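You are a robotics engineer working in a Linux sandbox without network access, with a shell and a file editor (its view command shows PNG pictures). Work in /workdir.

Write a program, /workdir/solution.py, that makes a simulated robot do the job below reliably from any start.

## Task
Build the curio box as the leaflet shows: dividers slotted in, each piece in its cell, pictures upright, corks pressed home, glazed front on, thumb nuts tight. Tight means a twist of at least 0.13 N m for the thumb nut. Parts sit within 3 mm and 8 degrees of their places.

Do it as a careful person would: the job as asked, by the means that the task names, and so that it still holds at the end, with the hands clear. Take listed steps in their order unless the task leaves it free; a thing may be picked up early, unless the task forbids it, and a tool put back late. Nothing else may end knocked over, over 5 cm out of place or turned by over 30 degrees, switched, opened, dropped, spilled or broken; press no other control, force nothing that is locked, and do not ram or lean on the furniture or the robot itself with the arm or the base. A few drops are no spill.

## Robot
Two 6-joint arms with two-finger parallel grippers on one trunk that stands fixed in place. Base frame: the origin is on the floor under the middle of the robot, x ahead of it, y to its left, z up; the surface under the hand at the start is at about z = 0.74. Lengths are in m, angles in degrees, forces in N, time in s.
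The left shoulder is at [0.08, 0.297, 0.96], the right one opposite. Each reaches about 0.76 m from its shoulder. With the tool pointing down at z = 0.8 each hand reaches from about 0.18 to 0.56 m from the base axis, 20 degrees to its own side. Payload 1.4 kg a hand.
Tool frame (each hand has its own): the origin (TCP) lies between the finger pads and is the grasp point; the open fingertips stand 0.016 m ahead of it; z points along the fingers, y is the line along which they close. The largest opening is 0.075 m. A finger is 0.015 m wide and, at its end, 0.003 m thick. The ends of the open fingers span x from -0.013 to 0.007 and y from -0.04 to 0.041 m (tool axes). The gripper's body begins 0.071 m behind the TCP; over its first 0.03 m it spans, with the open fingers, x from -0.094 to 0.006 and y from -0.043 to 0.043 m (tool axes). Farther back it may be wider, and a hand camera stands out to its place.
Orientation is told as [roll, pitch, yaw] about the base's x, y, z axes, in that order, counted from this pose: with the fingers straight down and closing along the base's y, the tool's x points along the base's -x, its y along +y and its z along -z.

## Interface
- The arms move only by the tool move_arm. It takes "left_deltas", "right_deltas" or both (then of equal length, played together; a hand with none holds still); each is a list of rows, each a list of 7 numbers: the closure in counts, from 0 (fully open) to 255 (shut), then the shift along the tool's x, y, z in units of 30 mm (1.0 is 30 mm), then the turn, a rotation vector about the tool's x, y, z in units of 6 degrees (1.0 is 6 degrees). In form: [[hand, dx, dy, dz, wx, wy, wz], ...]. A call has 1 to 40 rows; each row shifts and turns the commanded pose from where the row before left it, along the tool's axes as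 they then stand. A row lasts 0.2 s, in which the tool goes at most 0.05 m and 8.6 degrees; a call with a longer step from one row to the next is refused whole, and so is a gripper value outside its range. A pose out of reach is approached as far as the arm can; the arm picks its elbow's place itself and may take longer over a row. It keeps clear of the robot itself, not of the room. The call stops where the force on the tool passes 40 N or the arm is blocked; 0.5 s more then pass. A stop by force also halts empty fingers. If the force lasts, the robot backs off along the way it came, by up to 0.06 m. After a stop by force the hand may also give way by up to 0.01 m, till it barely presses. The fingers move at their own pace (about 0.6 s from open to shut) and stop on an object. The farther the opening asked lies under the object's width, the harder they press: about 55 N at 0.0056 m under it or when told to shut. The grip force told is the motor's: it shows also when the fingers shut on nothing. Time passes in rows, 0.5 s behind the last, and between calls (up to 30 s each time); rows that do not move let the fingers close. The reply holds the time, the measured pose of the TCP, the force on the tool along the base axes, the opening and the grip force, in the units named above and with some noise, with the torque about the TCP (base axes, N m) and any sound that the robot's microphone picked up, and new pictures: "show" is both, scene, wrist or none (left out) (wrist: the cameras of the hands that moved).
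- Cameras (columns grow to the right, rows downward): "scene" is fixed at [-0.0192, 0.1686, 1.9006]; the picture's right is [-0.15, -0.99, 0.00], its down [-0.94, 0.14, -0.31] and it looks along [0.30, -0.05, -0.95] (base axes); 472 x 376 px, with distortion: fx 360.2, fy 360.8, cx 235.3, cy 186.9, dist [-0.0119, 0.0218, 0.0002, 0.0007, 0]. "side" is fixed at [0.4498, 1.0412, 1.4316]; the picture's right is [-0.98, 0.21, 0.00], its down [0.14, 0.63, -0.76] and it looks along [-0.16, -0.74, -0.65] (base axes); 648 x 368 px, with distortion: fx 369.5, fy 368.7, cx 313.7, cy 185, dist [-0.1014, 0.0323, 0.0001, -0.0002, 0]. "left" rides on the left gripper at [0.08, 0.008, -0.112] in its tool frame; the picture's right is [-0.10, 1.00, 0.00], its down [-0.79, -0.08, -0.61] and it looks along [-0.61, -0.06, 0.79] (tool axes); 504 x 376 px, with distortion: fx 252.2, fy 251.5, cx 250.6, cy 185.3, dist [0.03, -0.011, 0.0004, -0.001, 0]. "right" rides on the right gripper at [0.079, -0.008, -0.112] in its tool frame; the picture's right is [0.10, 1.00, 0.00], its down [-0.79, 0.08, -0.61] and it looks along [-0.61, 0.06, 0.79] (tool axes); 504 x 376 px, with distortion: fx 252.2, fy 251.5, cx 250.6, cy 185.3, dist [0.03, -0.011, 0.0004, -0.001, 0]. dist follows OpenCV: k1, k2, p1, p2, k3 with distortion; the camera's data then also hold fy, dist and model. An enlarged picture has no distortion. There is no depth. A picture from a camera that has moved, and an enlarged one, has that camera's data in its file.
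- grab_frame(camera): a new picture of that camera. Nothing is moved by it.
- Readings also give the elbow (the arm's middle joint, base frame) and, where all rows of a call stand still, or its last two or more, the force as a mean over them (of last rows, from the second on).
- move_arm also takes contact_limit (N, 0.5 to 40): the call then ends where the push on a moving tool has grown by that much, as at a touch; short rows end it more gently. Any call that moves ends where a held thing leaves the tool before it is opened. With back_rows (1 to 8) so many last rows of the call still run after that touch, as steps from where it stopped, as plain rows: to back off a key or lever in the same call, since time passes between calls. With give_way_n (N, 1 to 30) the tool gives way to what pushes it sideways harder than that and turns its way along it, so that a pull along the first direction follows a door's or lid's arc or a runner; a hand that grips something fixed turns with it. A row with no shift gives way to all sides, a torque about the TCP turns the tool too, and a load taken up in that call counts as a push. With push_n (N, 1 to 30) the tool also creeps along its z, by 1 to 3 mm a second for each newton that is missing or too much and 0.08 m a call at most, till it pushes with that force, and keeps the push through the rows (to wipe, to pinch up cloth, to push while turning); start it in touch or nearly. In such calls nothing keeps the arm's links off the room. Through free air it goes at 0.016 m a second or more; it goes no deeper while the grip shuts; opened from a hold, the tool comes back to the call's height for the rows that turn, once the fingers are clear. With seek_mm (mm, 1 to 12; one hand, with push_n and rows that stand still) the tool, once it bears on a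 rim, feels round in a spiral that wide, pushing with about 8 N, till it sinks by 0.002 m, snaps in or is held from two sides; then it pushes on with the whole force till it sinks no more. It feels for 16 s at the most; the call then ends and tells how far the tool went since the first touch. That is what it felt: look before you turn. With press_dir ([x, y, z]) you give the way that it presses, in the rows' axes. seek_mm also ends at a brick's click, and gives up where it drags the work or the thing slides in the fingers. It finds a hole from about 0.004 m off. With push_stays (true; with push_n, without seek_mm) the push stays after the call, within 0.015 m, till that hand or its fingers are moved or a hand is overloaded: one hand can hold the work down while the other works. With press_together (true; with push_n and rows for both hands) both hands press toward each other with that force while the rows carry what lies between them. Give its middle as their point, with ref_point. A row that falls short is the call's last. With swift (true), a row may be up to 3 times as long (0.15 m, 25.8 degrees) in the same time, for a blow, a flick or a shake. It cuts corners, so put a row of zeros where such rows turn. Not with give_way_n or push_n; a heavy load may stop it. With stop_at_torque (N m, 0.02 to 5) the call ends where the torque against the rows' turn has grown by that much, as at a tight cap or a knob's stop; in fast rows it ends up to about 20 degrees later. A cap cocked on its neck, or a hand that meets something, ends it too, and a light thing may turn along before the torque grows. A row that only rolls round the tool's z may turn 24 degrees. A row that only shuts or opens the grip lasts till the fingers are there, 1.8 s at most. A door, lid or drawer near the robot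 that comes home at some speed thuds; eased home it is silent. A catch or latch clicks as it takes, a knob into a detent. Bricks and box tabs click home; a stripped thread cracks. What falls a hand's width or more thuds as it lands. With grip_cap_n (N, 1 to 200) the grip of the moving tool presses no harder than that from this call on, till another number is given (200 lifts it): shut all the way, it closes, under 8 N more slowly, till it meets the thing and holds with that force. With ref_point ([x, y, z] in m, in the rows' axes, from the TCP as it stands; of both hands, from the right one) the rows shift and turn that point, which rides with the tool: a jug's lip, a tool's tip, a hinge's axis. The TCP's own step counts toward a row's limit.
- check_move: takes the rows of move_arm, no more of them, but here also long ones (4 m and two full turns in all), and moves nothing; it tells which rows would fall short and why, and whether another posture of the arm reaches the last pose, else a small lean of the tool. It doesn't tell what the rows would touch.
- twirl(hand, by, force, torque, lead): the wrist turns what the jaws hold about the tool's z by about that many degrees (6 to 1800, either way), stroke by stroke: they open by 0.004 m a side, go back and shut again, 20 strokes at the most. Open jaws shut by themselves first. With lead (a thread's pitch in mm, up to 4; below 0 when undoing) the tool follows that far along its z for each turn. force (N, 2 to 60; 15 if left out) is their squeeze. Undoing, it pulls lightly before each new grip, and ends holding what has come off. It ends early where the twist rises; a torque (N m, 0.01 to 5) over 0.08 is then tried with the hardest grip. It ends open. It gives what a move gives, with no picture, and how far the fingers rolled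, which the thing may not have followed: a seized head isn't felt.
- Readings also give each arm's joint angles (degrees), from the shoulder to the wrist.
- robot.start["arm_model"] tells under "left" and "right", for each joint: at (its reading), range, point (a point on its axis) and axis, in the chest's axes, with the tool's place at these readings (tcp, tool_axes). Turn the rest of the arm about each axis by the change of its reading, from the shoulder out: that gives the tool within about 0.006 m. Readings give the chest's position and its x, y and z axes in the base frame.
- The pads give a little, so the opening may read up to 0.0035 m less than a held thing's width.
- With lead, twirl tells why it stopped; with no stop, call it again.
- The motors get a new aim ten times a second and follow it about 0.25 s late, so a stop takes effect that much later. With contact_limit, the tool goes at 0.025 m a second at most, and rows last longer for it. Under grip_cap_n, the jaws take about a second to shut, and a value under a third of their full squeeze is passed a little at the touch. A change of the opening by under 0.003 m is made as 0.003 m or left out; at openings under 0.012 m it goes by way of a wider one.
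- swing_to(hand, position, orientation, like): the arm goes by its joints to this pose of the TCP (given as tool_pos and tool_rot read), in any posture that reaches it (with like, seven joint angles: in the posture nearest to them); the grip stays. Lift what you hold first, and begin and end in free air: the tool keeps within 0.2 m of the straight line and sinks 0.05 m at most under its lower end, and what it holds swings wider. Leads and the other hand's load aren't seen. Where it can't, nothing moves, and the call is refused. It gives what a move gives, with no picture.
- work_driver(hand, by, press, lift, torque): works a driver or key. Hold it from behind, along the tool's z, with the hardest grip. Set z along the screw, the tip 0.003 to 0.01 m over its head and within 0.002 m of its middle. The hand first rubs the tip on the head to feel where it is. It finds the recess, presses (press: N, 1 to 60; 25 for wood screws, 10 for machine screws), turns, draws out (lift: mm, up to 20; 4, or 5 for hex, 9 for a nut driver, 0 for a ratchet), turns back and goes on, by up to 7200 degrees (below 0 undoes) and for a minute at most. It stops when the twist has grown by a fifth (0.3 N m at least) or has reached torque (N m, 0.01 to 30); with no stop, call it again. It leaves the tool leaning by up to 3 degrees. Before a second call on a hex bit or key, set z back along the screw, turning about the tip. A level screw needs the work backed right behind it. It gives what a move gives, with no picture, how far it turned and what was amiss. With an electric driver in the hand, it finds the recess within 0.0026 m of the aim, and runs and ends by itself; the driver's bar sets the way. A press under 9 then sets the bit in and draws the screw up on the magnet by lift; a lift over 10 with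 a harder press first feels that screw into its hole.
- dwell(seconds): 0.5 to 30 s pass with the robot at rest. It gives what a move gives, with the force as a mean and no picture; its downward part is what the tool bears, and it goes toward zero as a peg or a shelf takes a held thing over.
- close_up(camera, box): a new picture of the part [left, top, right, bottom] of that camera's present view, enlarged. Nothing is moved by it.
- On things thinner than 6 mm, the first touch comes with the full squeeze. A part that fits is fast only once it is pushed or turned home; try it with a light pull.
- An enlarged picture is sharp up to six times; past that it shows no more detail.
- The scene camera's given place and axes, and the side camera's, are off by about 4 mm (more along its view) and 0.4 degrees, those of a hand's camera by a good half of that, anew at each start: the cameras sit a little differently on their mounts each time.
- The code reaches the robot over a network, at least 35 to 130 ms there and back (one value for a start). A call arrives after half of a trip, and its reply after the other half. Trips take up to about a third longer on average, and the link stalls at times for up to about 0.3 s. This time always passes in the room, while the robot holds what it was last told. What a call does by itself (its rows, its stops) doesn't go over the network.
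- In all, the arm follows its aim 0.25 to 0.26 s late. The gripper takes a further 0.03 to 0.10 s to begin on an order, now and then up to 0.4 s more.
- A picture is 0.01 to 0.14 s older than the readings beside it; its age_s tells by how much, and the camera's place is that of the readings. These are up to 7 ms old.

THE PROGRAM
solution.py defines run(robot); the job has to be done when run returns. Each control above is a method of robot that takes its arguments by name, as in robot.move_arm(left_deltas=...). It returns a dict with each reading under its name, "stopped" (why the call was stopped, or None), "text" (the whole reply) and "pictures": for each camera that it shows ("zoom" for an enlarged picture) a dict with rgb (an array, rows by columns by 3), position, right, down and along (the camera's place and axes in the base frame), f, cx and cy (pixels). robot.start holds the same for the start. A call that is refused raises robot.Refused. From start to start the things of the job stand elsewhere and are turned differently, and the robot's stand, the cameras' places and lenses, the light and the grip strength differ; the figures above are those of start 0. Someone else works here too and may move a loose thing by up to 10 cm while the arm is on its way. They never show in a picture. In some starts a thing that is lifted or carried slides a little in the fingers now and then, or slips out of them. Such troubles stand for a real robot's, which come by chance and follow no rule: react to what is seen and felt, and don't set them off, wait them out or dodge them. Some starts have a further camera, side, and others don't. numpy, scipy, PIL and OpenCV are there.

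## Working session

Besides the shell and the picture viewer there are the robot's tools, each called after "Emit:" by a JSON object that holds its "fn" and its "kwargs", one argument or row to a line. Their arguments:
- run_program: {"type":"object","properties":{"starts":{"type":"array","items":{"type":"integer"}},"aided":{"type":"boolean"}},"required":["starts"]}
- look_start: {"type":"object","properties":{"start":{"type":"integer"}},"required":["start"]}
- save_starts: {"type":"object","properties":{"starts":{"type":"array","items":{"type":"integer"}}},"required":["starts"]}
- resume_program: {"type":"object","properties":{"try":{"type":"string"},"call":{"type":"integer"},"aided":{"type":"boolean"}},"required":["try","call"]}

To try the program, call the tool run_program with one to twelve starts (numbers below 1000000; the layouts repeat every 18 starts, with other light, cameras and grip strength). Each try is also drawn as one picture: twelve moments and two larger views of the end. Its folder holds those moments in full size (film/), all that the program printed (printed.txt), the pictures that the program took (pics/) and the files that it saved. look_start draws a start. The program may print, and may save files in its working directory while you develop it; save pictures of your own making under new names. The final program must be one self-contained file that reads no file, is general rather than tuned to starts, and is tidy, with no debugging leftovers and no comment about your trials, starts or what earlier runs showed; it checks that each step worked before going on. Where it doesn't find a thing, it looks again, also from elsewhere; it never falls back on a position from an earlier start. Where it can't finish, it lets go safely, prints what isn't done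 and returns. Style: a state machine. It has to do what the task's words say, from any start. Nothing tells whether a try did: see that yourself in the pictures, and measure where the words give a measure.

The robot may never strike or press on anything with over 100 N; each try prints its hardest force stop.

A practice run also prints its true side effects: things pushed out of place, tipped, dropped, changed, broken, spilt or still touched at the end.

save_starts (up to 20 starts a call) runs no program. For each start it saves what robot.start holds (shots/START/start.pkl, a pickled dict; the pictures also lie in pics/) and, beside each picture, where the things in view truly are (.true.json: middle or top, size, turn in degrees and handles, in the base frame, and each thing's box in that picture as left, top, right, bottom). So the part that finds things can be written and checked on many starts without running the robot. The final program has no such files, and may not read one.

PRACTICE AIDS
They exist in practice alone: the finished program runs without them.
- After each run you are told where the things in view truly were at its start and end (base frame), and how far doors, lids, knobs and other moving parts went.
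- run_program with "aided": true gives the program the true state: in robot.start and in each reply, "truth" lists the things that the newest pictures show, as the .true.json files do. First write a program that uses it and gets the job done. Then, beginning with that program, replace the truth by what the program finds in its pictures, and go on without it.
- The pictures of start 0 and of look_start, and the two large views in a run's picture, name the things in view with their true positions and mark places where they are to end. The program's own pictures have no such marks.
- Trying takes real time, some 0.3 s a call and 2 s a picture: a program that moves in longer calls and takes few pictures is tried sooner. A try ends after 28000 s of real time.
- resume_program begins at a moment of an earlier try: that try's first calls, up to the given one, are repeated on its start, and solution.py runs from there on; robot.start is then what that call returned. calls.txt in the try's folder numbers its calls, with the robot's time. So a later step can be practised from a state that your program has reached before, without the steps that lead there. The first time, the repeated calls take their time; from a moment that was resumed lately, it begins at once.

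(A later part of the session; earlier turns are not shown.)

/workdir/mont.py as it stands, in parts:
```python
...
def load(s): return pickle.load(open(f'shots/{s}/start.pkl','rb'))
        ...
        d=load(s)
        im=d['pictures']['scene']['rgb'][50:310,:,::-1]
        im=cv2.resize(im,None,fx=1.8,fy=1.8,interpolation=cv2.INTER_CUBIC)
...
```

View /workdir/v/a.png

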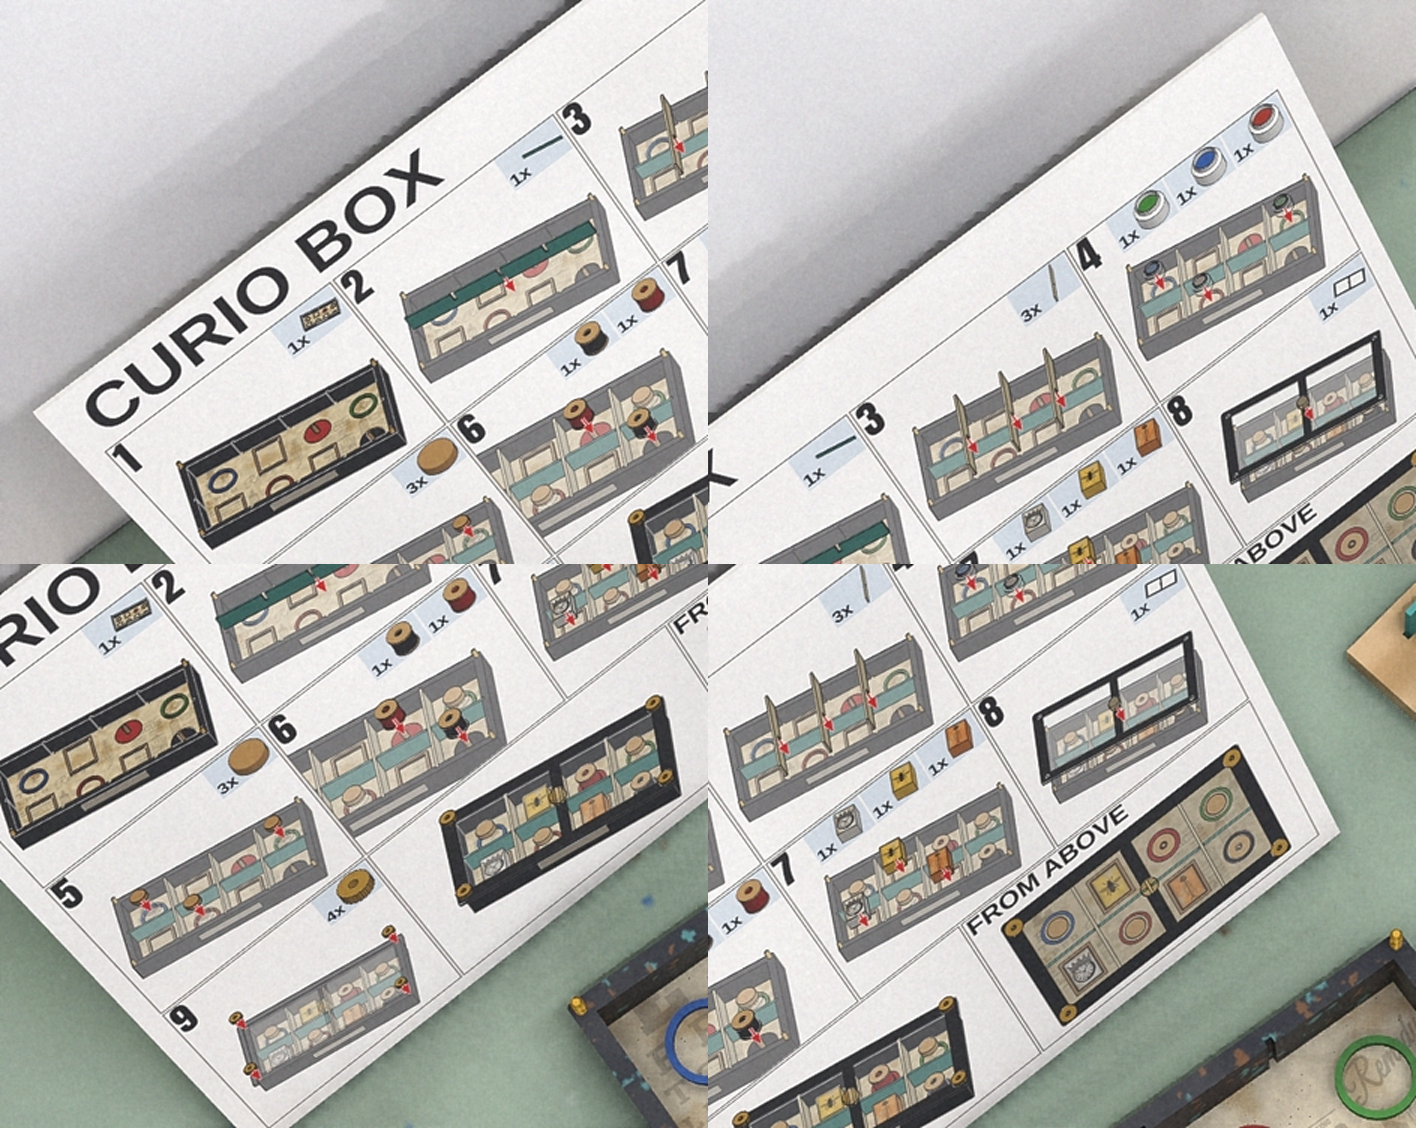

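View /workdir/v/b.png

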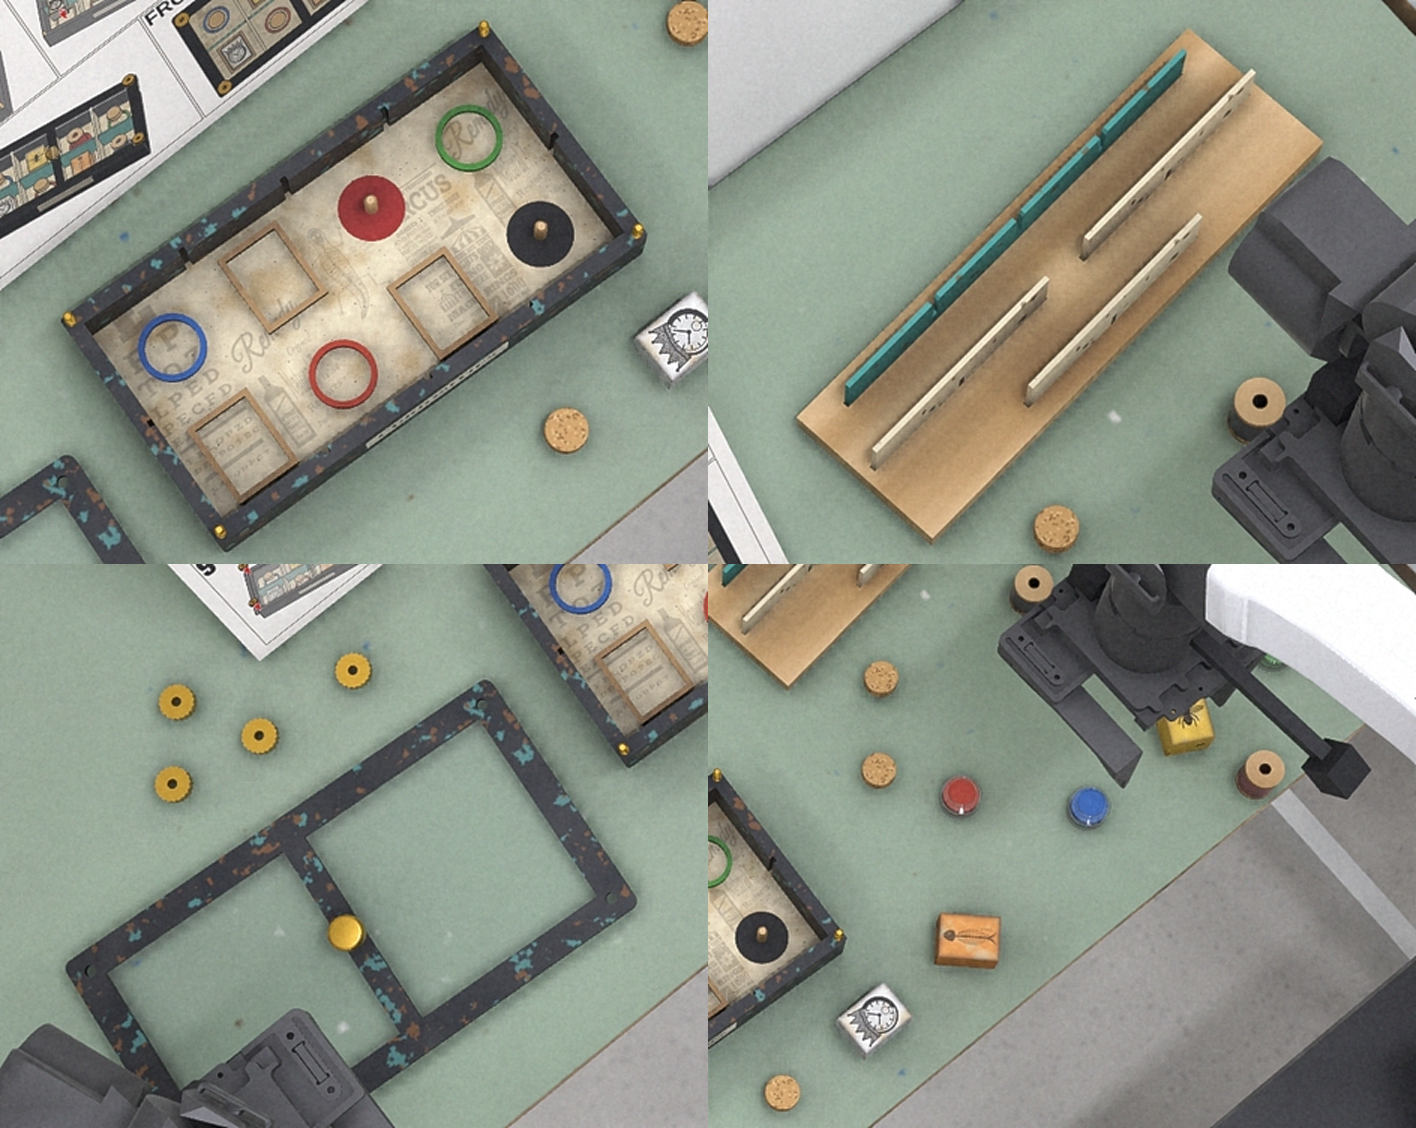

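```bash
cd /workdir; mkdir -p dev; cat > dev/kin.py <<'E'
import numpy as np
from scipy.spatial.transform import Rotation as Rot
R0=np.diag([-1.,1,-1])
def rv(v): return Rot.from_rotvec(v).as_matrix()
def logR(R): return Rot.from_matrix(R).as_rotvec()
def rpy2R(r): return Rot.from_euler('xyz',r,degrees=True).as_matrix()@R0
def R2rpy(R): return Rot.from_matrix(R@R0.T).as_euler('xyz',degrees=True)
J=[0,1,3,4,5,6]
class Kin:
    def __init__(s,m,chest=np.array([0,0,.96])):
        s.at=np.radians(np.array(m['at'])[J]); s.rng=np.radians(np.array(m['range'])[J])
        s.pt=np.array(m['point'])[J]+chest; ax=np.array(m['axis'])[J]; s.ax=ax/np.linalg.norm(ax,axis=1)[:,None]
        s.tcp=np.array(m['tcp'])+chest; 
        U,_,V=np.linalg.svd(np.array(m['tool_axes']).T); s.R=U@V
    def fk(s,q,jac=False):
        R=np.eye(3); t=np.zeros(3); A=[];P=[]
        for i in range(6):
            a=R@s.ax[i]; p=R@s.pt[i]+t; A.append(a);P.append(p)
            Ri=rv(a*(q[i]-s.at[i])); R=Ri@R; t=Ri@(t-p)+p
        p=R@s.tcp+t; Rt=R@s.R
        if not jac: return p,Rt
        A=np.array(A);P=np.array(P)
        return p,Rt,np.vstack([np.cross(A,p-P).T,A.T]),P
    def ik(s,p,R,q0,it=60):
        q=np.array(q0,float)
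        for _ in range(it):
            pp,RR,Jm,_=s.fk(q,True)
            e=np.r_[p-pp,0.2*logR(R@RR.T)]; Jm=Jm.copy(); Jm[3:]*=0.2
            if np.linalg.norm(e)<1e-5: break
            dq=Jm.T@np.linalg.solve(Jm@Jm.T+1e-5*np.eye(6),e)
            dq*=min(1,0.3/np.abs(dq).max())
            q=np.clip(q+dq,s.rng[:,0],s.rng[:,1])
        return q,np.linalg.norm(e)
E
cat > dev/t1.py <<'E'
import sys; sys.path.insert(0,'/workdir/dev')
from kin import *
import pickle
np.set_printoptions(precision=4,suppress=True,linewidth=160)
for st in (0,5):
  d=pickle.load(open(f'/workdir/shots/{st}/start.pkl','rb'))
  for side in ('left','right'):
    k=Kin(d['arm_model'][side])
    q=np.radians([0,0,90,0,90,0])
    p,R,Jm,P=k.fk(q,True)
    print(side,p,R.T.ravel());print(P.T); print(Jm[3:])
k=Kin(d['arm_model']['right'])
for z in (0.76,0.82,0.88):
 for yaw in (0,45,90,115):
  out=[]
  for lean in (0,10,20,30,40,50,60,70):
    R=rv([0,-np.radians(lean),0])@rpy2R([0,0,yaw]); q=k.at; best=None
    for x in np.arange(0.45,0.9,0.004):
        q1,e=k.ik(np.array([x,-0.3,z]),R,q,25)
        if e<2e-4: q=q1;best=x;qb=q1
        elif best: break
    out.append(round(best,3))
  print(z,yaw,out,np.degrees(qb))
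E
python3 dev/t1.py
```

```text
left [0.5653 0.3    1.24  ] [-0.0001 -0.0001 -1.      0.0001  1.     -0.0001  1.     -0.0001 -0.0001]
[[0.06   0.08   0.08   0.325  0.399  0.4343]
 [0.3    0.3    0.3    0.3    0.3    0.3   ]
 [0.9191 0.96   1.224  1.284  1.3236 1.284 ]]
[[ 0.      0.      0.      0.      0.0001 -1.    ]
 [ 0.      1.      1.      1.     -0.      0.0001]
 [-1.      0.      0.     -0.      1.      0.0001]]
right [ 0.5653 -0.3001  1.24  ] [ 0.0001  0.     -1.      0.      1.      0.      1.     -0.      0.0001]
[[ 0.06    0.08    0.08    0.325   0.399   0.4343]
 [-0.3    -0.3    -0.3    -0.3    -0.3001 -0.3   ]
 [ 0.9191  0.96    1.224   1.284   1.3235  1.2839]]
[[ 0.      0.0001  0.0001  0.0001  0.0002  1.    ]
 [ 0.      1.      1.      1.     -0.     -0.    ]
 [ 1.      0.     -0.     -0.     -1.      0.0001]]
left [0.5654 0.3    1.2401] [ 0.  0. -1. -0.  1.  0.  1.  0.  0.]
[[0.06   0.0799 0.08   0.325  0.399  0.4343]
 [0.3    0.3    0.3    0.2999 0.3    0.3   ]
 [0.9191 0.96   1.2241 1.2841 1.3235 1.2841]]
[[ 0.     -0.0001 -0.0001 -0.0001 -0.0001 -1.    ]
 [ 0.      1.      1.      1.     -0.     -0.    ]
 [-1.      0.      0.     -0.      1.     -0.    ]]
right [ 0.5652 -0.3001  1.24  ] [ 0.0001 -0.0001 -1.      0.      1.     -0.0001  1.     -0.      0.0001]
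[[ 0.06    0.08    0.0799  0.325   0.399   0.4343]
 [-0.3    -0.3    -0.3    -0.3    -0.3    -0.3001]
 [ 0.9191  0.96    1.224   1.284   1.3235  1.2841]]
[[ 0.      0.0001  0.0001  0.0001  0.0001  1.    ]
 [ 0.      1.      1.      1.     -0.     -0.    ]
 [ 1.      0.     -0.      0.     -1.      0.0001]]
0.76 0 [np.float64(0.55), np.float64(0.59), np.float64(0.634), np.float64(0.674), np.float64(0.714), np.float64(0.75), np.float64(0.778), np.float64(0.798)] [ 0.0062 92.2448 26.7284 -8.9668 90.005   0.0042]
0.76 45 [np.float64(0.562), np.float64(0.602), np.float64(0.646), np.float64(0.686), np.float64(0.726), np.float64(0.758), np.float64(0.782), np.float64(0.802)] [  2.9965  96.4831  20.761   -7.2139  92.8162 -43.9724]
0.76 90 [np.float64(0.59), np.float64(0.634), np.float64(0.674), np.float64(0.714), np.float64(0.746), np.float64(0.774), np.float64(0.794), np.float64(0.806)] [  4.2792 100.116   20.1099 -10.1705  94.0224 -88.5321]
0.76 115 [np.float64(0.61), np.float64(0.654), np.float64(0.694), np.float64(0.73), np.float64(0.762), np.float64(0.786), np.float64(0.802), np.float64(0.806)] [   3.9227   99.3247   25.9723  -15.2509   93.6873 -113.6547]
0.82 0 [np.float64(0.542), np.float64(0.582), np.float64(0.626), np.float64(0.67), np.float64(0.71), np.float64(0.75), np.float64(0.782), np.float64(0.806)] [ 0.0062 88.777  20.0255  1.2038 90.0049  0.0042]
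0.82 45 [np.float64(0.554), np.float64(0.594), np.float64(0.638), np.float64(0.682), np.float64(0.722), np.float64(0.758), np.float64(0.786), np.float64(0.81)] [  2.9553  93.1931  13.7444   3.0751  92.7713 -43.9885]
0.82 90 [np.float64(0.582), np.float64(0.626), np.float64(0.666), np.float64(0.71), np.float64(0.746), np.float64(0.778), np.float64(0.802), np.float64(0.814)] [  4.2222  90.2556  26.4936  -6.6952  93.9689 -88.5517]
0.82 115 [np.float64(0.602), np.float64(0.646), np.float64(0.686), np.float64(0.726), np.float64(0.762), np.float64(0.79), np.float64(0.81), np.float64(0.818)] [   3.8439   91.8886   27.1999   -9.0442   93.6133 -113.6817]
0.88 0 [np.float64(0.522), np.float64(0.566), np.float64(0.61), np.float64(0.654), np.float64(0.698), np.float64(0.738), np.float64(0.774), np.float64(0.802)] [ 0.0062 78.9253 26.4817  4.5993 90.0049  0.0042]
0.88 45 [np.float64(0.534), np.float64(0.578), np.float64(0.622), np.float64(0.666), np.float64(0.71), np.float64(0.75), np.float64(0.782), np.float64(0.806)] [  2.9767  79.828   27.3994   2.8031  92.7979 -43.9791]
0.88 90 [np.float64(0.562), np.float64(0.61), np.float64(0.654), np.float64(0.698), np.float64(0.738), np.float64(0.77), np.float64(0.798), np.float64(0.818)] [  4.1943  84.3003  24.9416   0.8113  93.9426 -88.5614]
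0.88 115 [np.float64(0.582), np.float64(0.63), np.float64(0.674), np.float64(0.714), np.float64(0.754), np.float64(0.786), np.float64(0.81), np.float64(0.826)] [   3.7931   88.4057   20.5246    1.1128   93.5656 -113.6992]
```

```bash
cd /workdir; cat > dev/base.py <<'E'
import sys; sys.path.insert(0,'/workdir/dev')
from kin import *
import pickle, cv2, time, os
np.set_printoptions(precision=4,suppress=True,linewidth=200)
class Arm:
    def __init__(s,robot,side,log):
        s.robot=robot; s.side=side; s.log=log
        s.kin=Kin(robot.start['arm_model'][side]) if 'arm_model' in robot.start else None
        s.upd(robot.start); s.cp=s.p.copy(); s.cR=s.R.copy(); s.hand=0
    def upd(s,r):
        s.r=r; k=s.side
        s.p=np.array(r[k+'_tool_pos']); s.R=rpy2R(r[k+'_tool_rot']); s.F=np.array(r[k+'_ft_force']); s.w=r[k+'_width']
        s.q=np.radians(np.array(r[k+'_joint angles'])[J]); s.T=np.array(r[k+'_wrist_torque'])
    def rows(s,p,R,step=0.04,ang=7,n=None):
        dr=logR(s.cR.T@R); dp=p-s.cp
        n=n or max(1,int(np.ceil(max(np.linalg.norm(dp)/step,np.degrees(np.linalg.norm(dr))/ang))))
        out=[]
        for i in range(n):
            Ri=s.cR@rv(dr*i/n)
            out.append([s.hand,*(Ri.T@dp/n/0.03),*(np.degrees(dr/n)/6)])
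        s.cp=np.array(p,float); s.cR=R.copy()
        return [[float(v) for v in r] for r in out]
    def send(s,rows,**kw):
        t=time.time()
        r=s.robot.move_arm(**{s.side+'_deltas':rows},**kw); s.upd(r)
        s.log.append(dict(side=s.side,cp=s.cp.copy(),cR=s.cR.copy(),kw=kw,r=r))
        return r
    def go(s,p,R=None,step=0.04,still=0,n=None,**kw):
        rows=s.rows(np.array(p,float),s.cR if R is None else R,step,n=n)
        return s.send(rows+[[s.hand,0,0,0,0,0,0]]*still,**kw)
    def rep(s,tag=''):
        print(tag,'t',s.r['time'],'cmd',s.cp,'err mm',np.round((s.p-s.cp)*1e3,1),'rot',np.round(np.degrees(logR(s.R@s.cR.T)),1),'F',s.F,'T',s.T,'w',s.w,s.r[s.side+'_finger_force'],s.r['stopped'] or '')
def project(p,X):
    d=np.array(X)-p['position']; z=d@p['along']
    return np.stack([p['cx']+p['f']*(d@p['right'])/z,p['cy']+p.get('fy',p['f'])*(d@p['down'])/z],-1)
E
cat > solution.py <<'E'
import sys; sys.path.insert(0,'/workdir/dev')
from base import *
def run(robot):
    log=[]
    L=Arm(robot,'left',log); R=Arm(robot,'right',log)
    t0=time.time()
    R.rep('start')
    for i in range(2):
        R.go(R.cp); R.rep('zero')
    print(R.r['text'])
    print(R.r['pictures'].keys())
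    R.go([0.36,-0.2,0.88],rpy2R([0,0,0])); R.rep('big')
    for i in range(3):
        R.go(R.cp); R.rep('zero')
    for ax in range(3):
        for sg in (1,-1):
            for i in range(8):
                d=np.zeros(3); d[ax]=sg*0.001
                R.go(R.cp+d); R.rep(f'ax{ax} {sg}')
    print('real',time.time()-t0)
    for p in ([0.45,-0.1,0.85],[0.3,-0.3,0.85],[0.5,-0.3,0.9],[0.35,0.0,0.9]):
        R.go(p); R.rep('big'); R.go(p,still=3); R.rep('still')
    r=robot.check_move(right_deltas=[[0,-12,0,0,0,0,0]]); print(r['text'])
    r=robot.dwell(seconds=1); print(r['text'])
    pickle.dump(log,open('log.pkl','wb'))
    print('real',time.time()-t0)
E
```

```text
(no output)
```

Emit:
{"fn": "run_program", "kwargs": {
  "starts": [11]
}}

```text
start 11: the program ran to its end; ended at 60 s after 64 calls; force stops 0; side effects: none; picture: runs/003_start11/film.png
truly, at the start (base frame, m): black curio case middle [0.384, 0.129, 0.769], turned -91.0 degrees; long divider middle [0.561, -0.233, 0.762], turned -89.0 degrees; short divider middle [0.526, -0.154, 0.762], turned -89.0 degrees; short divider middle [0.528, -0.314, 0.762], turned -89.0 degrees; short divider middle [0.493, -0.234, 0.762], turned -89.0 degrees; red pigment jar middle [0.263, 0.266, 0.751], turned -52.0 degrees; blue pigment jar middle [0.397, -0.352, 0.751], turned 60.0 degrees; green pigment jar middle [0.384, -0.082, 0.751], turned -3.0 degrees; red cotton reel middle [0.301, -0.177, 0.755], turned -61.0 degrees; black cotton reel middle [0.423, -0.294, 0.755], turned 72.0 degrees; fish picture block middle [0.435, -0.056, 0.753], turned -177.0 degrees; bee picture block middle [0.328, -0.247, 0.753], turned 150.0 degrees; watch picture block middle [0.266,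 0.019, 0.753], turned -80.0 degrees; glazed front middle [0.318, 0.461, 0.753], turned -84.0 degrees; cork stopper middle [0.249, 0.17, 0.748], turned 129.0 degrees; cork stopper middle [0.383, -0.163, 0.748], turned -6.0 degrees
truly, at the end (base frame, m): black curio case middle [0.384, 0.129, 0.769], turned -91.0 degrees; long divider middle [0.561, -0.233, 0.762], turned -89.0 degrees; short divider middle [0.526, -0.154, 0.762], turned -89.0 degrees; short divider middle [0.528, -0.314, 0.762], turned -89.0 degrees; short divider middle [0.493, -0.234, 0.762], turned -89.0 degrees; red pigment jar middle [0.263, 0.266, 0.751], turned -52.0 degrees; blue pigment jar middle [0.397, -0.352, 0.751], turned 60.0 degrees; green pigment jar middle [0.384, -0.082, 0.751], turned -3.0 degrees; red cotton reel middle [0.301, -0.177, 0.755], turned -61.0 degrees; black cotton reel middle [0.423, -0.294, 0.755], turned 72.0 degrees; fish picture block middle [0.435, -0.056, 0.753], turned -177.0 degrees; bee picture block middle [0.328, -0.247, 0.753], turned 150.0 degrees; watch picture block middle [0.266, 0.019, 0.753], turned -80.0 degrees; glazed front middle [0.318, 0.461, 0.753], turned -84.0 degrees; cork stopper middle [0.249, 0.17, 0.748], turned 129.0 degrees; cork stopper middle [0.383, -0.163, 0.748], turned -6.0 degrees
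.   0.1] F [ 0.  -0.2  0.9] T [0.02 0.04 0.03] w 0.075 0.1 
ax2 -1 t 43.2 cmd [ 0.36  -0.2    0.882] err mm [0.8 0.6 0.6] rot [ 0.  -0.1  0.1] F [ 1.2  0.4 -0.5] T [ 0.01 -0.02  0.01] w 0.075 0.1 
ax2 -1 t 44.1 cmd [ 0.36  -0.2    0.881] err mm [0.  0.8 0.2] rot [ 0.  -0.1  0.2] F [-0.8 -0.7  0.8] T [-0.03  0.02 -0.02] w 0.075 0.0 
ax2 -1 t 44.9 cmd [ 0.36 -0.2   0.88] err mm [0.5 0.5 0.8] rot [ 0.  -0.2  0.1] F [0.4 0.  1.5] T [-0.02  0.04  0.  ] w 0.075 0.1 
real 19.95047092437744
big t 46.3 cmd [ 0.45 -0.1   0.85] err mm [ 0.1 -0.5  1.5] rot [ 0.2 -0.3  0.2] F [-7.3 -4.1  0.4] T [ 0.   -0.06  0.03] w 0.075 0.1 
still t 47.7 cmd [ 0.45 -0.1   0.85] err mm [ 0.5 -0.4  1.7] rot [ 0.3 -0.4  0.2] F [-2.3 -1.8 -0.5] T [ 0.02 -0.05  0.02] w 0.075 0.1 
big t 49.7 cmd [ 0.3  -0.3   0.85] err mm [-0.3 -0.8 -0.6] rot [-0.4  0.3  0. ] F [ 2.6  0.3 -0.2] T [-0.08  0.03 -0.07] w 0.075 0.0 
still t 51.1 cmd [ 0.3  -0.3   0.85] err mm [-0.6 -0.9 -0.9] rot [-0.4  0.4  0. ] F [ 0.5 -0.2 -0.5] T [-0.03  0.02 -0.03] w 0.075 0.1 
big t 52.9 cmd [ 0.5 -0.3  0.9] err mm [-0.9 -0.9 -1.1] rot [-0.4 -0.   0.1] F [-9.2  0.3 -2.6] T [-0.04 -0.01  0.  ] w 0.075 0.0 
still t 54.3 cmd [ 0.5 -0.3  0.9] err mm [ 0.  -1.2 -0.2] rot [-0.4 -0.2  0.1] F [-4.7  1.1 -1.4] T [-0.01 -0.03  0.  ] w 0.075 0.1 
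big t 56.7 cmd [0.35 0.   0.9 ] err mm [-0.9 -0.1  1.3] rot [0.5 0.1 0.2] F [-2.7 -3.4 -1.9] T [0.04 0.01 0.03] w 0.075 0.0 
still t 58.2 cmd [0.35 0.   0.9 ] err mm [-1.1  0.5  1.6] rot [0.6 0.  0.3] F [-2.2 -1.  -0.6] T [0.03 0.   0.02] w 0.075 0.0 
right hand would fall short: row 1 (row 1: joint 4 at its end (1 is at the shoulder); short by 0.294 m and 0.0 degrees; no clear posture reaches the last pose from here)
time: 59.9
left_tool_pos: [0.3713, 0.2162, 0.9647]
left_tool_rot: [-0.3, 0.0, 0.0]
left_ft_force: [0.0, -0.7, 0.4]
left_mean force: [-0.07, 0.1, -0.02]
left_wrist_torque: [0.02, -0.03, -0.03]
left_width: 0.075
left_finger_force: 0.1
left_joint angles: [13.2, 20.5, 0.0, 83.8, 75.7, 89.8, 13.2]
left_elbow: [0.17, 0.2738, 1.2068]
right_tool_pos: [0.3489, 0.0006, 0.9016]
right_tool_rot: [0.6, 0.0, 0.3]
right_ft_force: [-1.9, -1.7, -0.4]
right_mean force: [-1.5, -1.39, -0.7]
right_wrist_torque: [0.06, 0.0, 0.02]
right_width: 0.075
right_finger_force: 0.1
right_joint angles: [41.9, 41.6, 0.0, 65.7, 72.3, 89.6, 41.6]
right_elbow: [0.205, -0.169, 1.1571]
chest position: [-0.0002, -0.0001, 0.9601]
chest axes: [[1.0, 0.0, 0.0], [0.0, 1.0, 0.0], [0.0, 0.0, 1.0]]
real 26.595367431640625
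```

```bash
cd /workdir; cat $(ls -d runs/* | tail -1)/printed.txt
```

```text
start t 0.0 cmd [ 0.2536 -0.0976  1.0102] err mm [0. 0. 0.] rot [0. 0. 0.] F [0.  0.2 0.7] T [ 0.02 -0.01 -0.01] w 0.075 0.1 
zero t 0.8 cmd [ 0.2536 -0.0976  1.0102] err mm [-0.1  0.   0. ] rot [ 0.1  0.  -0. ] F [-0.7  0.4  0.1] T [-0.01 -0.03 -0.04] w 0.075 0.1 
zero t 1.6 cmd [ 0.2536 -0.0976  1.0102] err mm [-0.1  0.   0. ] rot [ 0.1  0.  -0. ] F [ 0.1 -0.3 -0.4] T [-0.02 -0.01 -0.01] w 0.075 0.0 
time: 1.6
left_tool_pos: [0.3713, 0.2163, 0.9647]
left_tool_rot: [-0.3, 0.0, 0.0]
left_ft_force: [0.0, -0.4, -0.3]
left_mean force: [0.07, -0.07, -0.14]
left_wrist_torque: [0.0, -0.01, -0.02]
left_width: 0.075
left_finger_force: 0.0
left_joint angles: [13.2, 20.5, 0.0, 83.7, 75.7, 89.8, 13.2]
left_elbow: [0.1689, 0.274, 1.2069]
right_tool_pos: [0.2535, -0.0976, 1.0102]
right_tool_rot: [0.5, 0.3, 0.1]
right_ft_force: [0.1, -0.3, -0.4]
right_mean force: [-0.44, 0.48, -0.2]
right_wrist_torque: [-0.02, -0.01, -0.01]
right_width: 0.075
right_finger_force: 0.0
right_joint angles: [40.2, 9.0, 0.0, 88.0, 82.8, 89.5, 40.0]
right_elbow: [0.1071, -0.2602, 1.2211]
right joints allow a turn about the tool's z of: [80.0, -170.0]
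chest position: [-0.0002, -0.0001, 0.9601]
chest axes: [[1.0, 0.0, 0.0], [0.0, 1.0, 0.0], [0.0, 0.0, 1.0]]
dict_keys([])
big t 3.2 cmd [ 0.36 -0.2   0.88] err mm [1.9 1.2 1.4] rot [ 0.1 -0.3  0. ] F [-3.4 -0.9 -0.4] T [-0.08  0.05 -0.03] w 0.075 0.0 
zero t 4.0 cmd [ 0.36 -0.2   0.88] err mm [1.8 0.7 1.6] rot [ 0.  -0.3  0. ] F [-0.6 -0.1 -0.1] T [-0.01 -0.01  0.01] w 0.075 0.1 
zero t 4.8 cmd [ 0.36 -0.2   0.88] err mm [1.8 0.7 1.6] rot [ 0.  -0.3  0. ] F [-2.1  0.1 -0.2] T [-0.01  0.05  0.01] w 0.075 0.1 
zero t 5.6 cmd [ 0.36 -0.2   0.88] err mm [1.8 0.7 1.6] rot [ 0.  -0.3  0. ] F [-0.3  0.5  0.2] T [ 0.02 -0.03 -0.03] w 0.075 0.1 
ax0 1 t 6.4 cmd [ 0.361 -0.2    0.88 ] err mm [0.8 0.7 1.6] rot [ 0.  -0.3  0. ] F [-1.3  0.1 -0.2] T [-0.02  0.02 -0.02] w 0.075 0.0 
ax0 1 t 7.2 cmd [ 0.362 -0.2    0.88 ] err mm [-0.4  0.6  0.4] rot [-0.1  0.   0. ] F [-2.4 -0.2 -1.8] T [ 0.01 -0.06 -0.06] w 0.075 0.1 
ax0 1 t 8.0 cmd [ 0.363 -0.2    0.88 ] err mm [0.3 0.7 0.5] rot [ 0.  -0.1  0. ] F [-2.  -0.3 -0.1] T [0.   0.02 0.  ] w 0.075 0.0 
ax0 1 t 8.8 cmd [ 0.364 -0.2    0.88 ] err mm [-0.6  0.7  0.5] rot [ 0.  -0.2  0. ] F [-1.4 -0.4 -0.2] T [-0.01 -0.02 -0.02] w 0.075 0.0 
ax0 1 t 9.7 cmd [ 0.365 -0.2    0.88 ] err mm [-0.7  0.7  0. ] rot [ 0.  -0.1  0. ] F [-2.3  0.2 -0.4] T [-0.02  0.   -0.05] w 0.075 0.1 
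ax0 1 t 10.5 cmd [ 0.366 -0.2    0.88 ] err mm [-0.2  1.1  0.4] rot [ 0.  -0.2  0. ] F [-1.6 -0.4 -0.1] T [-0.03 -0.03 -0.02] w 0.075 0.1 
ax0 1 t 11.3 cmd [ 0.367 -0.2    0.88 ] err mm [-0.4  0.   0.7] rot [ 0.  -0.2  0. ] F [-5.4 -0.6 -0.1] T [-0.01 -0.06 -0.02] w 0.075 0.0 
ax0 1 t 12.1 cmd [ 0.368 -0.2    0.88 ] err mm [-0.5  0.6  0.1] rot [ 0.  -0.2  0. ] F [-1.5  0.   0.2] T [-0.01  0.01 -0.01] w 0.075 0.1 
ax0 -1 t 12.9 cmd [ 0.367 -0.2    0.88 ] err mm [0.2 0.5 0.3] rot [ 0.  -0.2  0.1] F [-0.6  0.6 -0.1] T [ 0.02 -0.05  0.03] w 0.075 0.1 
ax0 -1 t 13.7 cmd [ 0.366 -0.2    0.88 ] err mm [1.5 0.4 0.2] rot [ 0.  -0.2  0. ] F [-0.6  0.3  0.8] T [-0.02 -0.01  0.02] w 0.075 0.0 
ax0 -1 t 14.5 cmd [ 0.365 -0.2    0.88 ] err mm [ 1.6 -0.1 -0.4] rot [-0.1 -0.1 -0. ] F [ 0.8  0.  -0.7] T [-0.04 -0.02 -0.02] w 0.075 0.1 
ax0 -1 t 15.3 cmd [ 0.364 -0.2    0.88 ] err mm [ 1.  -0.1 -1.3] rot [-0.1  0.2  0.1] F [ 3.   0.5 -0.7] T [-0.03  0.02 -0.01] w 0.075 0.0 
ax0 -1 t 16.2 cmd [ 0.363 -0.2    0.88 ] err mm [ 0.6 -0.4 -0.9] rot [-0.1  0.2  0.1] F [ 1.5  0.3 -0.6] T [0.02 0.   0.  ] w 0.075 0.0 
ax0 -1 t 17.0 cmd [ 0.362 -0.2    0.88 ] err mm [ 0.5 -0.8 -1.2] rot [-0.2  0.3  0.1] F [ 1.8  0.1 -0.4] T [-0.01  0.01  0.02] w 0.075 0.1 
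ax0 -1 t 17.9 cmd [ 0.361 -0.2    0.88 ] err mm [ 0.2 -0.7 -1.6] rot [-0.2  0.3  0.1] F [ 1.6  0.8 -0.1] T [ 0.   -0.02  0.  ] w 0.075 0.1 
ax0 -1 t 18.7 cmd [ 0.36 -0.2   0.88] err mm [ 0.2 -1.2 -1.7] rot [-0.2  0.3  0.1] F [2.2 1.  0.2] T [-0.01  0.04 -0.03] w 0.075 0.0 
ax1 1 t 19.5 cmd [ 0.36  -0.199  0.88 ] err mm [-0.3 -1.4 -1.5] rot [-0.2  0.3  0.1] F [ 0.2  1.  -0.5] T [-0.04 -0.01  0.03] w 0.075 0.0 
ax1 1 t 20.3 cmd [ 0.36  -0.198  0.88 ] err mm [-0.6 -1.4 -1.5] rot [-0.2  0.4  0.2] F [0.6 0.2 0.7] T [-0.02  0.02  0.01] w 0.075 0.1 
ax1 1 t 21.2 cmd [ 0.36  -0.197  0.88 ] err mm [-0.6 -2.5 -1.4] rot [-0.2  0.4  0.2] F [ 0.4 -0.3 -0.1] T [-0.01 -0.02  0.01] w 0.075 0.0 
ax1 1 t 22.0 cmd [ 0.36  -0.196  0.88 ] err mm [-0.8 -1.9 -0.9] rot [-0.2  0.3  0.2] F [-1.7 -1.9 -2.4] T [ 0.02 -0.04  0.01] w 0.075 0.0 
ax1 1 t 22.8 cmd [ 0.36  -0.195  0.88 ] err mm [-0.8 -1.5 -1.2] rot [-0.1  0.3  0.2] F [ 1.5  0.  -0.2] T [-0.05 -0.02  0.03] w 0.075 0.2 
ax1 1 t 23.6 cmd [ 0.36  -0.194  0.88 ] err mm [-0.8 -2.5 -1.2] rot [-0.1  0.3  0.2] F [-0.9 -0.9  0. ] T [0.   0.03 0.02] w 0.075 0.0 
ax1 1 t 24.4 cmd [ 0.36  -0.193  0.88 ] err mm [-0.9 -1.8 -0.8] rot [-0.1  0.2  0.2] F [ 0.  -0.4 -0.4] T [0.03 0.02 0.05] w 0.075 0.0 
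ax1 1 t 25.2 cmd [ 0.36  -0.192  0.88 ] err mm [-0.4 -1.4 -0.4] rot [-0.1 -0.   0.2] F [-1.3 -0.3 -0.2] T [-0.01 -0.01  0.07] w 0.075 0.0 
ax1 -1 t 26.1 cmd [ 0.36  -0.193  0.88 ] err mm [-0.1 -0.5 -0.3] rot [0.  0.  0.2] F [0.8 0.1 0.3] T [0.01 0.02 0.  ] w 0.075 0.0 
ax1 -1 t 26.9 cmd [ 0.36  -0.194  0.88 ] err mm [ 0.1 -0.2 -0.4] rot [0.  0.  0.1] F [ 1.  -0.4  0.3] T [-0.04 -0.01  0.  ] w 0.075 0.1 
ax1 -1 t 27.7 cmd [ 0.36  -0.195  0.88 ] err mm [ 0.3  0.2 -0.3] rot [0.  0.  0.1] F [0.4 0.7 0.5] T [-0.01 -0.05 -0.01] w 0.075 0.1 
ax1 -1 t 28.5 cmd [ 0.36  -0.196  0.88 ] err mm [ 0.4  0.8 -0.3] rot [0.  0.  0.1] F [1.7 0.3 0.2] T [ 0.01  0.   -0.01] w 0.075 0.1 
ax1 -1 t 29.3 cmd [ 0.36  -0.197  0.88 ] err mm [ 0.5  0.9 -0.2] rot [-0.1 -0.   0.1] F [0.  1.1 0.5] T [-0.01  0.01 -0.03] w 0.075 0.0 
ax1 -1 t 30.1 cmd [ 0.36  -0.198  0.88 ] err mm [ 0.7  0.8 -0.4] rot [-0.1 -0.   0.1] F [1.4 0.1 0.5] T [ 0.   -0.01 -0.01] w 0.075 0.1 
ax1 -1 t 31.0 cmd [ 0.36  -0.199  0.88 ] err mm [ 0.8  1.4 -0.5] rot [-0.1 -0.   0.1] F [0.7 0.7 0.9] T [-0.02  0.03 -0.03] w 0.075 0.1 
ax1 -1 t 31.8 cmd [ 0.36 -0.2   0.88] err mm [ 1.   1.  -0.7] rot [-0.1  0.1  0.1] F [-0.4  1.   0.4] T [ 0.    0.   -0.01] w 0.075 0.1 
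ax2 1 t 32.6 cmd [ 0.36  -0.2    0.881] err mm [ 1.   0.8 -1.5] rot [-0.1  0.1  0. ] F [ 3.4  1.8 -0.6] T [-0.02  0.   -0.06] w 0.075 0.1 
ax2 1 t 33.4 cmd [ 0.36  -0.2    0.882] err mm [ 0.   0.8 -2.6] rot [-0.1  0.2  0.1] F [ 0.4  0.7 -0.6] T [-0.02 -0.01  0.01] w 0.075 0.1 
ax2 1 t 34.2 cmd [ 0.36  -0.2    0.883] err mm [-0.2  0.7 -2.8] rot [-0.1  0.2  0.1] F [0.9 0.3 0.1] T [-0.02  0.    0.01] w 0.075 0.0 
ax2 1 t 35.0 cmd [ 0.36  -0.2    0.884] err mm [-0.9  0.3 -2.8] rot [-0.2  0.4  0.1] F [-0.2 -1.  -1.4] T [ 0.    0.   -0.02] w 0.075 0.1 
ax2 1 t 35.8 cmd [ 0.36  -0.2    0.885] err mm [-0.8  0.3 -3.9] rot [-0.2  0.4  0.1] F [ 0.2 -0.1  0.2] T [ 0.   -0.05 -0.01] w 0.075 0.0 
ax2 1 t 36.6 cmd [ 0.36  -0.2    0.886] err mm [-0.9 -0.1 -3.1] rot [-0.2  0.4  0.1] F [-2.3 -0.1 -1.9] T [ 0.04 -0.05 -0.03] w 0.075 0.1 
ax2 1 t 37.4 cmd [ 0.36  -0.2    0.887] err mm [-1.2  0.  -3.7] rot [-0.2  0.4  0.1] F [ 0.2  0.  -1.2] T [-0.02 -0.05 -0.01] w 0.075 0.1 
ax2 1 t 38.3 cmd [ 0.36  -0.2    0.888] err mm [-0.9  1.  -3. ] rot [-0.1  0.3  0.2] F [ 3.6  1.5 -1. ] T [ 0.   -0.06  0.03] w 0.075 0.1 
ax2 -1 t 39.1 cmd [ 0.36  -0.2    0.887] err mm [-0.3  0.6 -2.5] rot [-0.1  0.3  0.1] F [ 0.2  0.1 -0.1] T [ 0.02 -0.01 -0.01] w 0.075 0.0 
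ax2 -1 t 39.9 cmd [ 0.36  -0.2    0.886] err mm [-0.1  0.3 -1.5] rot [-0.1  0.2  0.1] F [0.9 1.  0.6] T [ 0.   -0.02  0.02] w 0.075 0.1 
ax2 -1 t 40.8 cmd [ 0.36  -0.2    0.885] err mm [ 0.2  0.4 -0.5] rot [-0.1  0.1  0.1] F [1.1 0.  0.4] T [-0.04 -0.01  0.02] w 0.075 0.0 
ax2 -1 t 41.6 cmd [ 0.36  -0.2    0.884] err mm [ 0.5  0.4 -0.3] rot [-0.1  0.1  0.1] F [-0.1 -0.6  0.7] T [-0.04  0.06  0.  ] w 0.075 0.0 
ax2 -1 t 42.4 cmd [ 0.36  -0.2    0.883] err mm [0.7 0.5 0.4] rot [-0.1 -0.   0.1] F [ 0.  -0.2  0.9] T [0.02 0.04 0.03] w 0.075 0.1 
ax2 -1 t 43.2 cmd [ 0.36  -0.2    0.882] err mm [0.8 0.6 0.6] rot [ 0.  -0.1  0.1] F [ 1.2  0.4 -0.5] T [ 0.01 -0.02  0.01] w 0.075 0.1 
ax2 -1 t 44.1 cmd [ 0.36  -0.2    0.881] err mm [0.  0.8 0.2] rot [ 0.  -0.1  0.2] F [-0.8 -0.7  0.8] T [-0.03  0.02 -0.02] w 0.075 0.0 
ax2 -1 t 44.9 cmd [ 0.36 -0.2   0.88] err mm [0.5 0.5 0.8] rot [ 0.  -0.2  0.1] F [0.4 0.  1.5] T [-0.02  0.04  0.  ] w 0.075 0.1 
real 19.95047092437744
big t 46.3 cmd [ 0.45 -0.1   0.85] err mm [ 0.1 -0.5  1.5] rot [ 0.2 -0.3  0.2] F [-7.3 -4.1  0.4] T [ 0.   -0.06  0.03] w 0.075 0.1 
still t 47.7 cmd [ 0.45 -0.1   0.85] err mm [ 0.5 -0.4  1.7] rot [ 0.3 -0.4  0.2] F [-2.3 -1.8 -0.5] T [ 0.02 -0.05  0.02] w 0.075 0.1 
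big t 49.7 cmd [ 0.3  -0.3   0.85] err mm [-0.3 -0.8 -0.6] rot [-0.4  0.3  0. ] F [ 2.6  0.3 -0.2] T [-0.08  0.03 -0.07] w 0.075 0.0 
still t 51.1 cmd [ 0.3  -0.3   0.85] err mm [-0.6 -0.9 -0.9] rot [-0.4  0.4  0. ] F [ 0.5 -0.2 -0.5] T [-0.03  0.02 -0.03] w 0.075 0.1 
big t 52.9 cmd [ 0.5 -0.3  0.9] err mm [-0.9 -0.9 -1.1] rot [-0.4 -0.   0.1] F [-9.2  0.3 -2.6] T [-0.04 -0.01  0.  ] w 0.075 0.0 
still t 54.3 cmd [ 0.5 -0.3  0.9] err mm [ 0.  -1.2 -0.2] rot [-0.4 -0.2  0.1] F [-4.7  1.1 -1.4] T [-0.01 -0.03  0.  ] w 0.075 0.1 
big t 56.7 cmd [0.35 0.   0.9 ] err mm [-0.9 -0.1  1.3] rot [0.5 0.1 0.2] F [-2.7 -3.4 -1.9] T [0.04 0.01 0.03] w 0.075 0.0 
still t 58.2 cmd [0.35 0.   0.9 ] err mm [-1.1  0.5  1.6] rot [0.6 0.  0.3] F [-2.2 -1.  -0.6] T [0.03 0.   0.02] w 0.075 0.0 
right hand would fall short: row 1 (row 1: joint 4 at its end (1 is at the shoulder); short by 0.294 m and 0.0 degrees; no clear posture reaches the last pose from here)
time: 59.9
left_tool_pos: [0.3713, 0.2162, 0.9647]
left_tool_rot: [-0.3, 0.0, 0.0]
left_ft_force: [0.0, -0.7, 0.4]
left_mean force: [-0.07, 0.1, -0.02]
left_wrist_torque: [0.02, -0.03, -0.03]
left_width: 0.075
left_finger_force: 0.1
left_joint angles: [13.2, 20.5, 0.0, 83.8, 75.7, 89.8, 13.2]
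left_elbow: [0.17, 0.2738, 1.2068]
right_tool_pos: [0.3489, 0.0006, 0.9016]
right_tool_rot: [0.6, 0.0, 0.3]
right_ft_force: [-1.9, -1.7, -0.4]
right_mean force: [-1.5, -1.39, -0.7]
right_wrist_torque: [0.06, 0.0, 0.02]
right_width: 0.075
right_finger_force: 0.1
right_joint angles: [41.9, 41.6, 0.0, 65.7, 72.3, 89.6, 41.6]
right_elbow: [0.205, -0.169, 1.1571]
chest position: [-0.0002, -0.0001, 0.9601]
chest axes: [[1.0, 0.0, 0.0], [0.0, 1.0, 0.0], [0.0, 0.0, 1.0]]
real 26.595367431640625
```

```bash
cd /workdir; cat >> dev/base.py <<'E'
class Cam:
    def __init__(s,robot): s.robot=robot; s.pics={}; s.last=dict(robot.start['pictures'])
    def grab(s,cam,name=None):
        r=s.robot.grab_frame(camera=cam); p=r['pictures'][cam]; s.last[cam]=p
        if name: s.pics[name]=p
        return p
    def at(s,cam,X,zoom,name):
        p=s.last[cam]; u=project(p,X); h,w=p['rgb'].shape[:2]
        a=np.array([w,h])/zoom/2; u=np.clip(u,a,np.array([w,h])-a)
        r=s.robot.close_up(camera=cam,box=[int(round(v)) for v in (*(u-a),*(u+a))])
        s.pics[name]=r['pictures']['zoom']; return s.pics[name]
E
cat > solution.py <<'E'
import sys; sys.path.insert(0,'/workdir/dev')
from base import *
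def run(robot):
    log=[]
    L=Arm(robot,'left',log); R=Arm(robot,'right',log); C=Cam(robot)
    T={}
    for t in robot.start['truth']: T.setdefault(t['name'],t)
    t0=time.time()
    L.go([0.25,0.5,0.95],rpy2R([0,0,0]))
    c=np.array(T['black curio case']['centre'])
    def lean(a,yaw=0): return rv([0,0,np.radians(yaw)])@rv([0,-np.radians(a),0])@R0
    def look(A,X,name,d=0.08,zs=(5,),l=0,yaw=0,dz=0.07):
        X=np.array(X); h=rv([0,0,np.radians(yaw)])@[1,0,0]
        A.go(X-h*d+[0,0,dz],lean(l,yaw),still=1); A.rep(name)
        C.grab(A.side,name)
        for z in zs: C.at(A.side,X,z,f'{name}_z{z}')
    look(R,c+[0,0,0.0],'case',d=-0.02,zs=(1.6,),dz=0.12)
    t1=time.time()
    for nm,o in dict(nl=[-.065,.13,.02],fl=[.065,.13,.02],fm=[.065,0,.0],fr=[.065,-.13,.02],mid=[0,-0.03,-0.02],end=[0,-.13,0.01]).items(): C.at('right',c+o,5,'case_'+nm)
    print('6 zooms',time.time()-t1)
    for nm in ['green pigment jar','red cotton reel','fish picture block','bee picture block','watch picture block']:
        look(R,T[nm]['centre'],nm.split()[0]+nm.split()[-1],d=0.0,dz=0.08,zs=(5,))
    look(R,[0.383, -0.163, 0.748],'cork',d=0.02,dz=0.06,l=10)
    look(R,[0.493, -0.234, 0.762],'div',d=0.03,dz=0.07,zs=(2,5),l=10)
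    C.at('right',[0.561, -0.233, 0.762],3,'long')
    f=np.array(T['glazed front']['centre'])
    look(L,f,'front',d=0.0,dz=0.09,zs=(1.5,5))
    C.at('left',f+[0.06,0.135,-0.01],5,'front_hole')
    look(L,[0.49,0.45,0.745],'nut',d=0.02,dz=0.06,zs=(2,5),l=10)
    L.go([0.35,0.45,0.9],lean(0,0)); C.at('side',L.p+[0.02,0,0.07],4,'grip_side')
    L.hand=255; L.go([0.35,0.45,0.9],lean(0,-80),still=3); C.at('side',L.p+[0.0,-0.02,0.07],4,'grip_side2'); C.grab('left','closed')
    C.at('side',L.p+[0.0,0,0.01],6,'grip_side3')
    pickle.dump(C.pics,open('pics.pkl','wb'))
    print('real',time.time()-t0)
E
```

```text
(no output)
```

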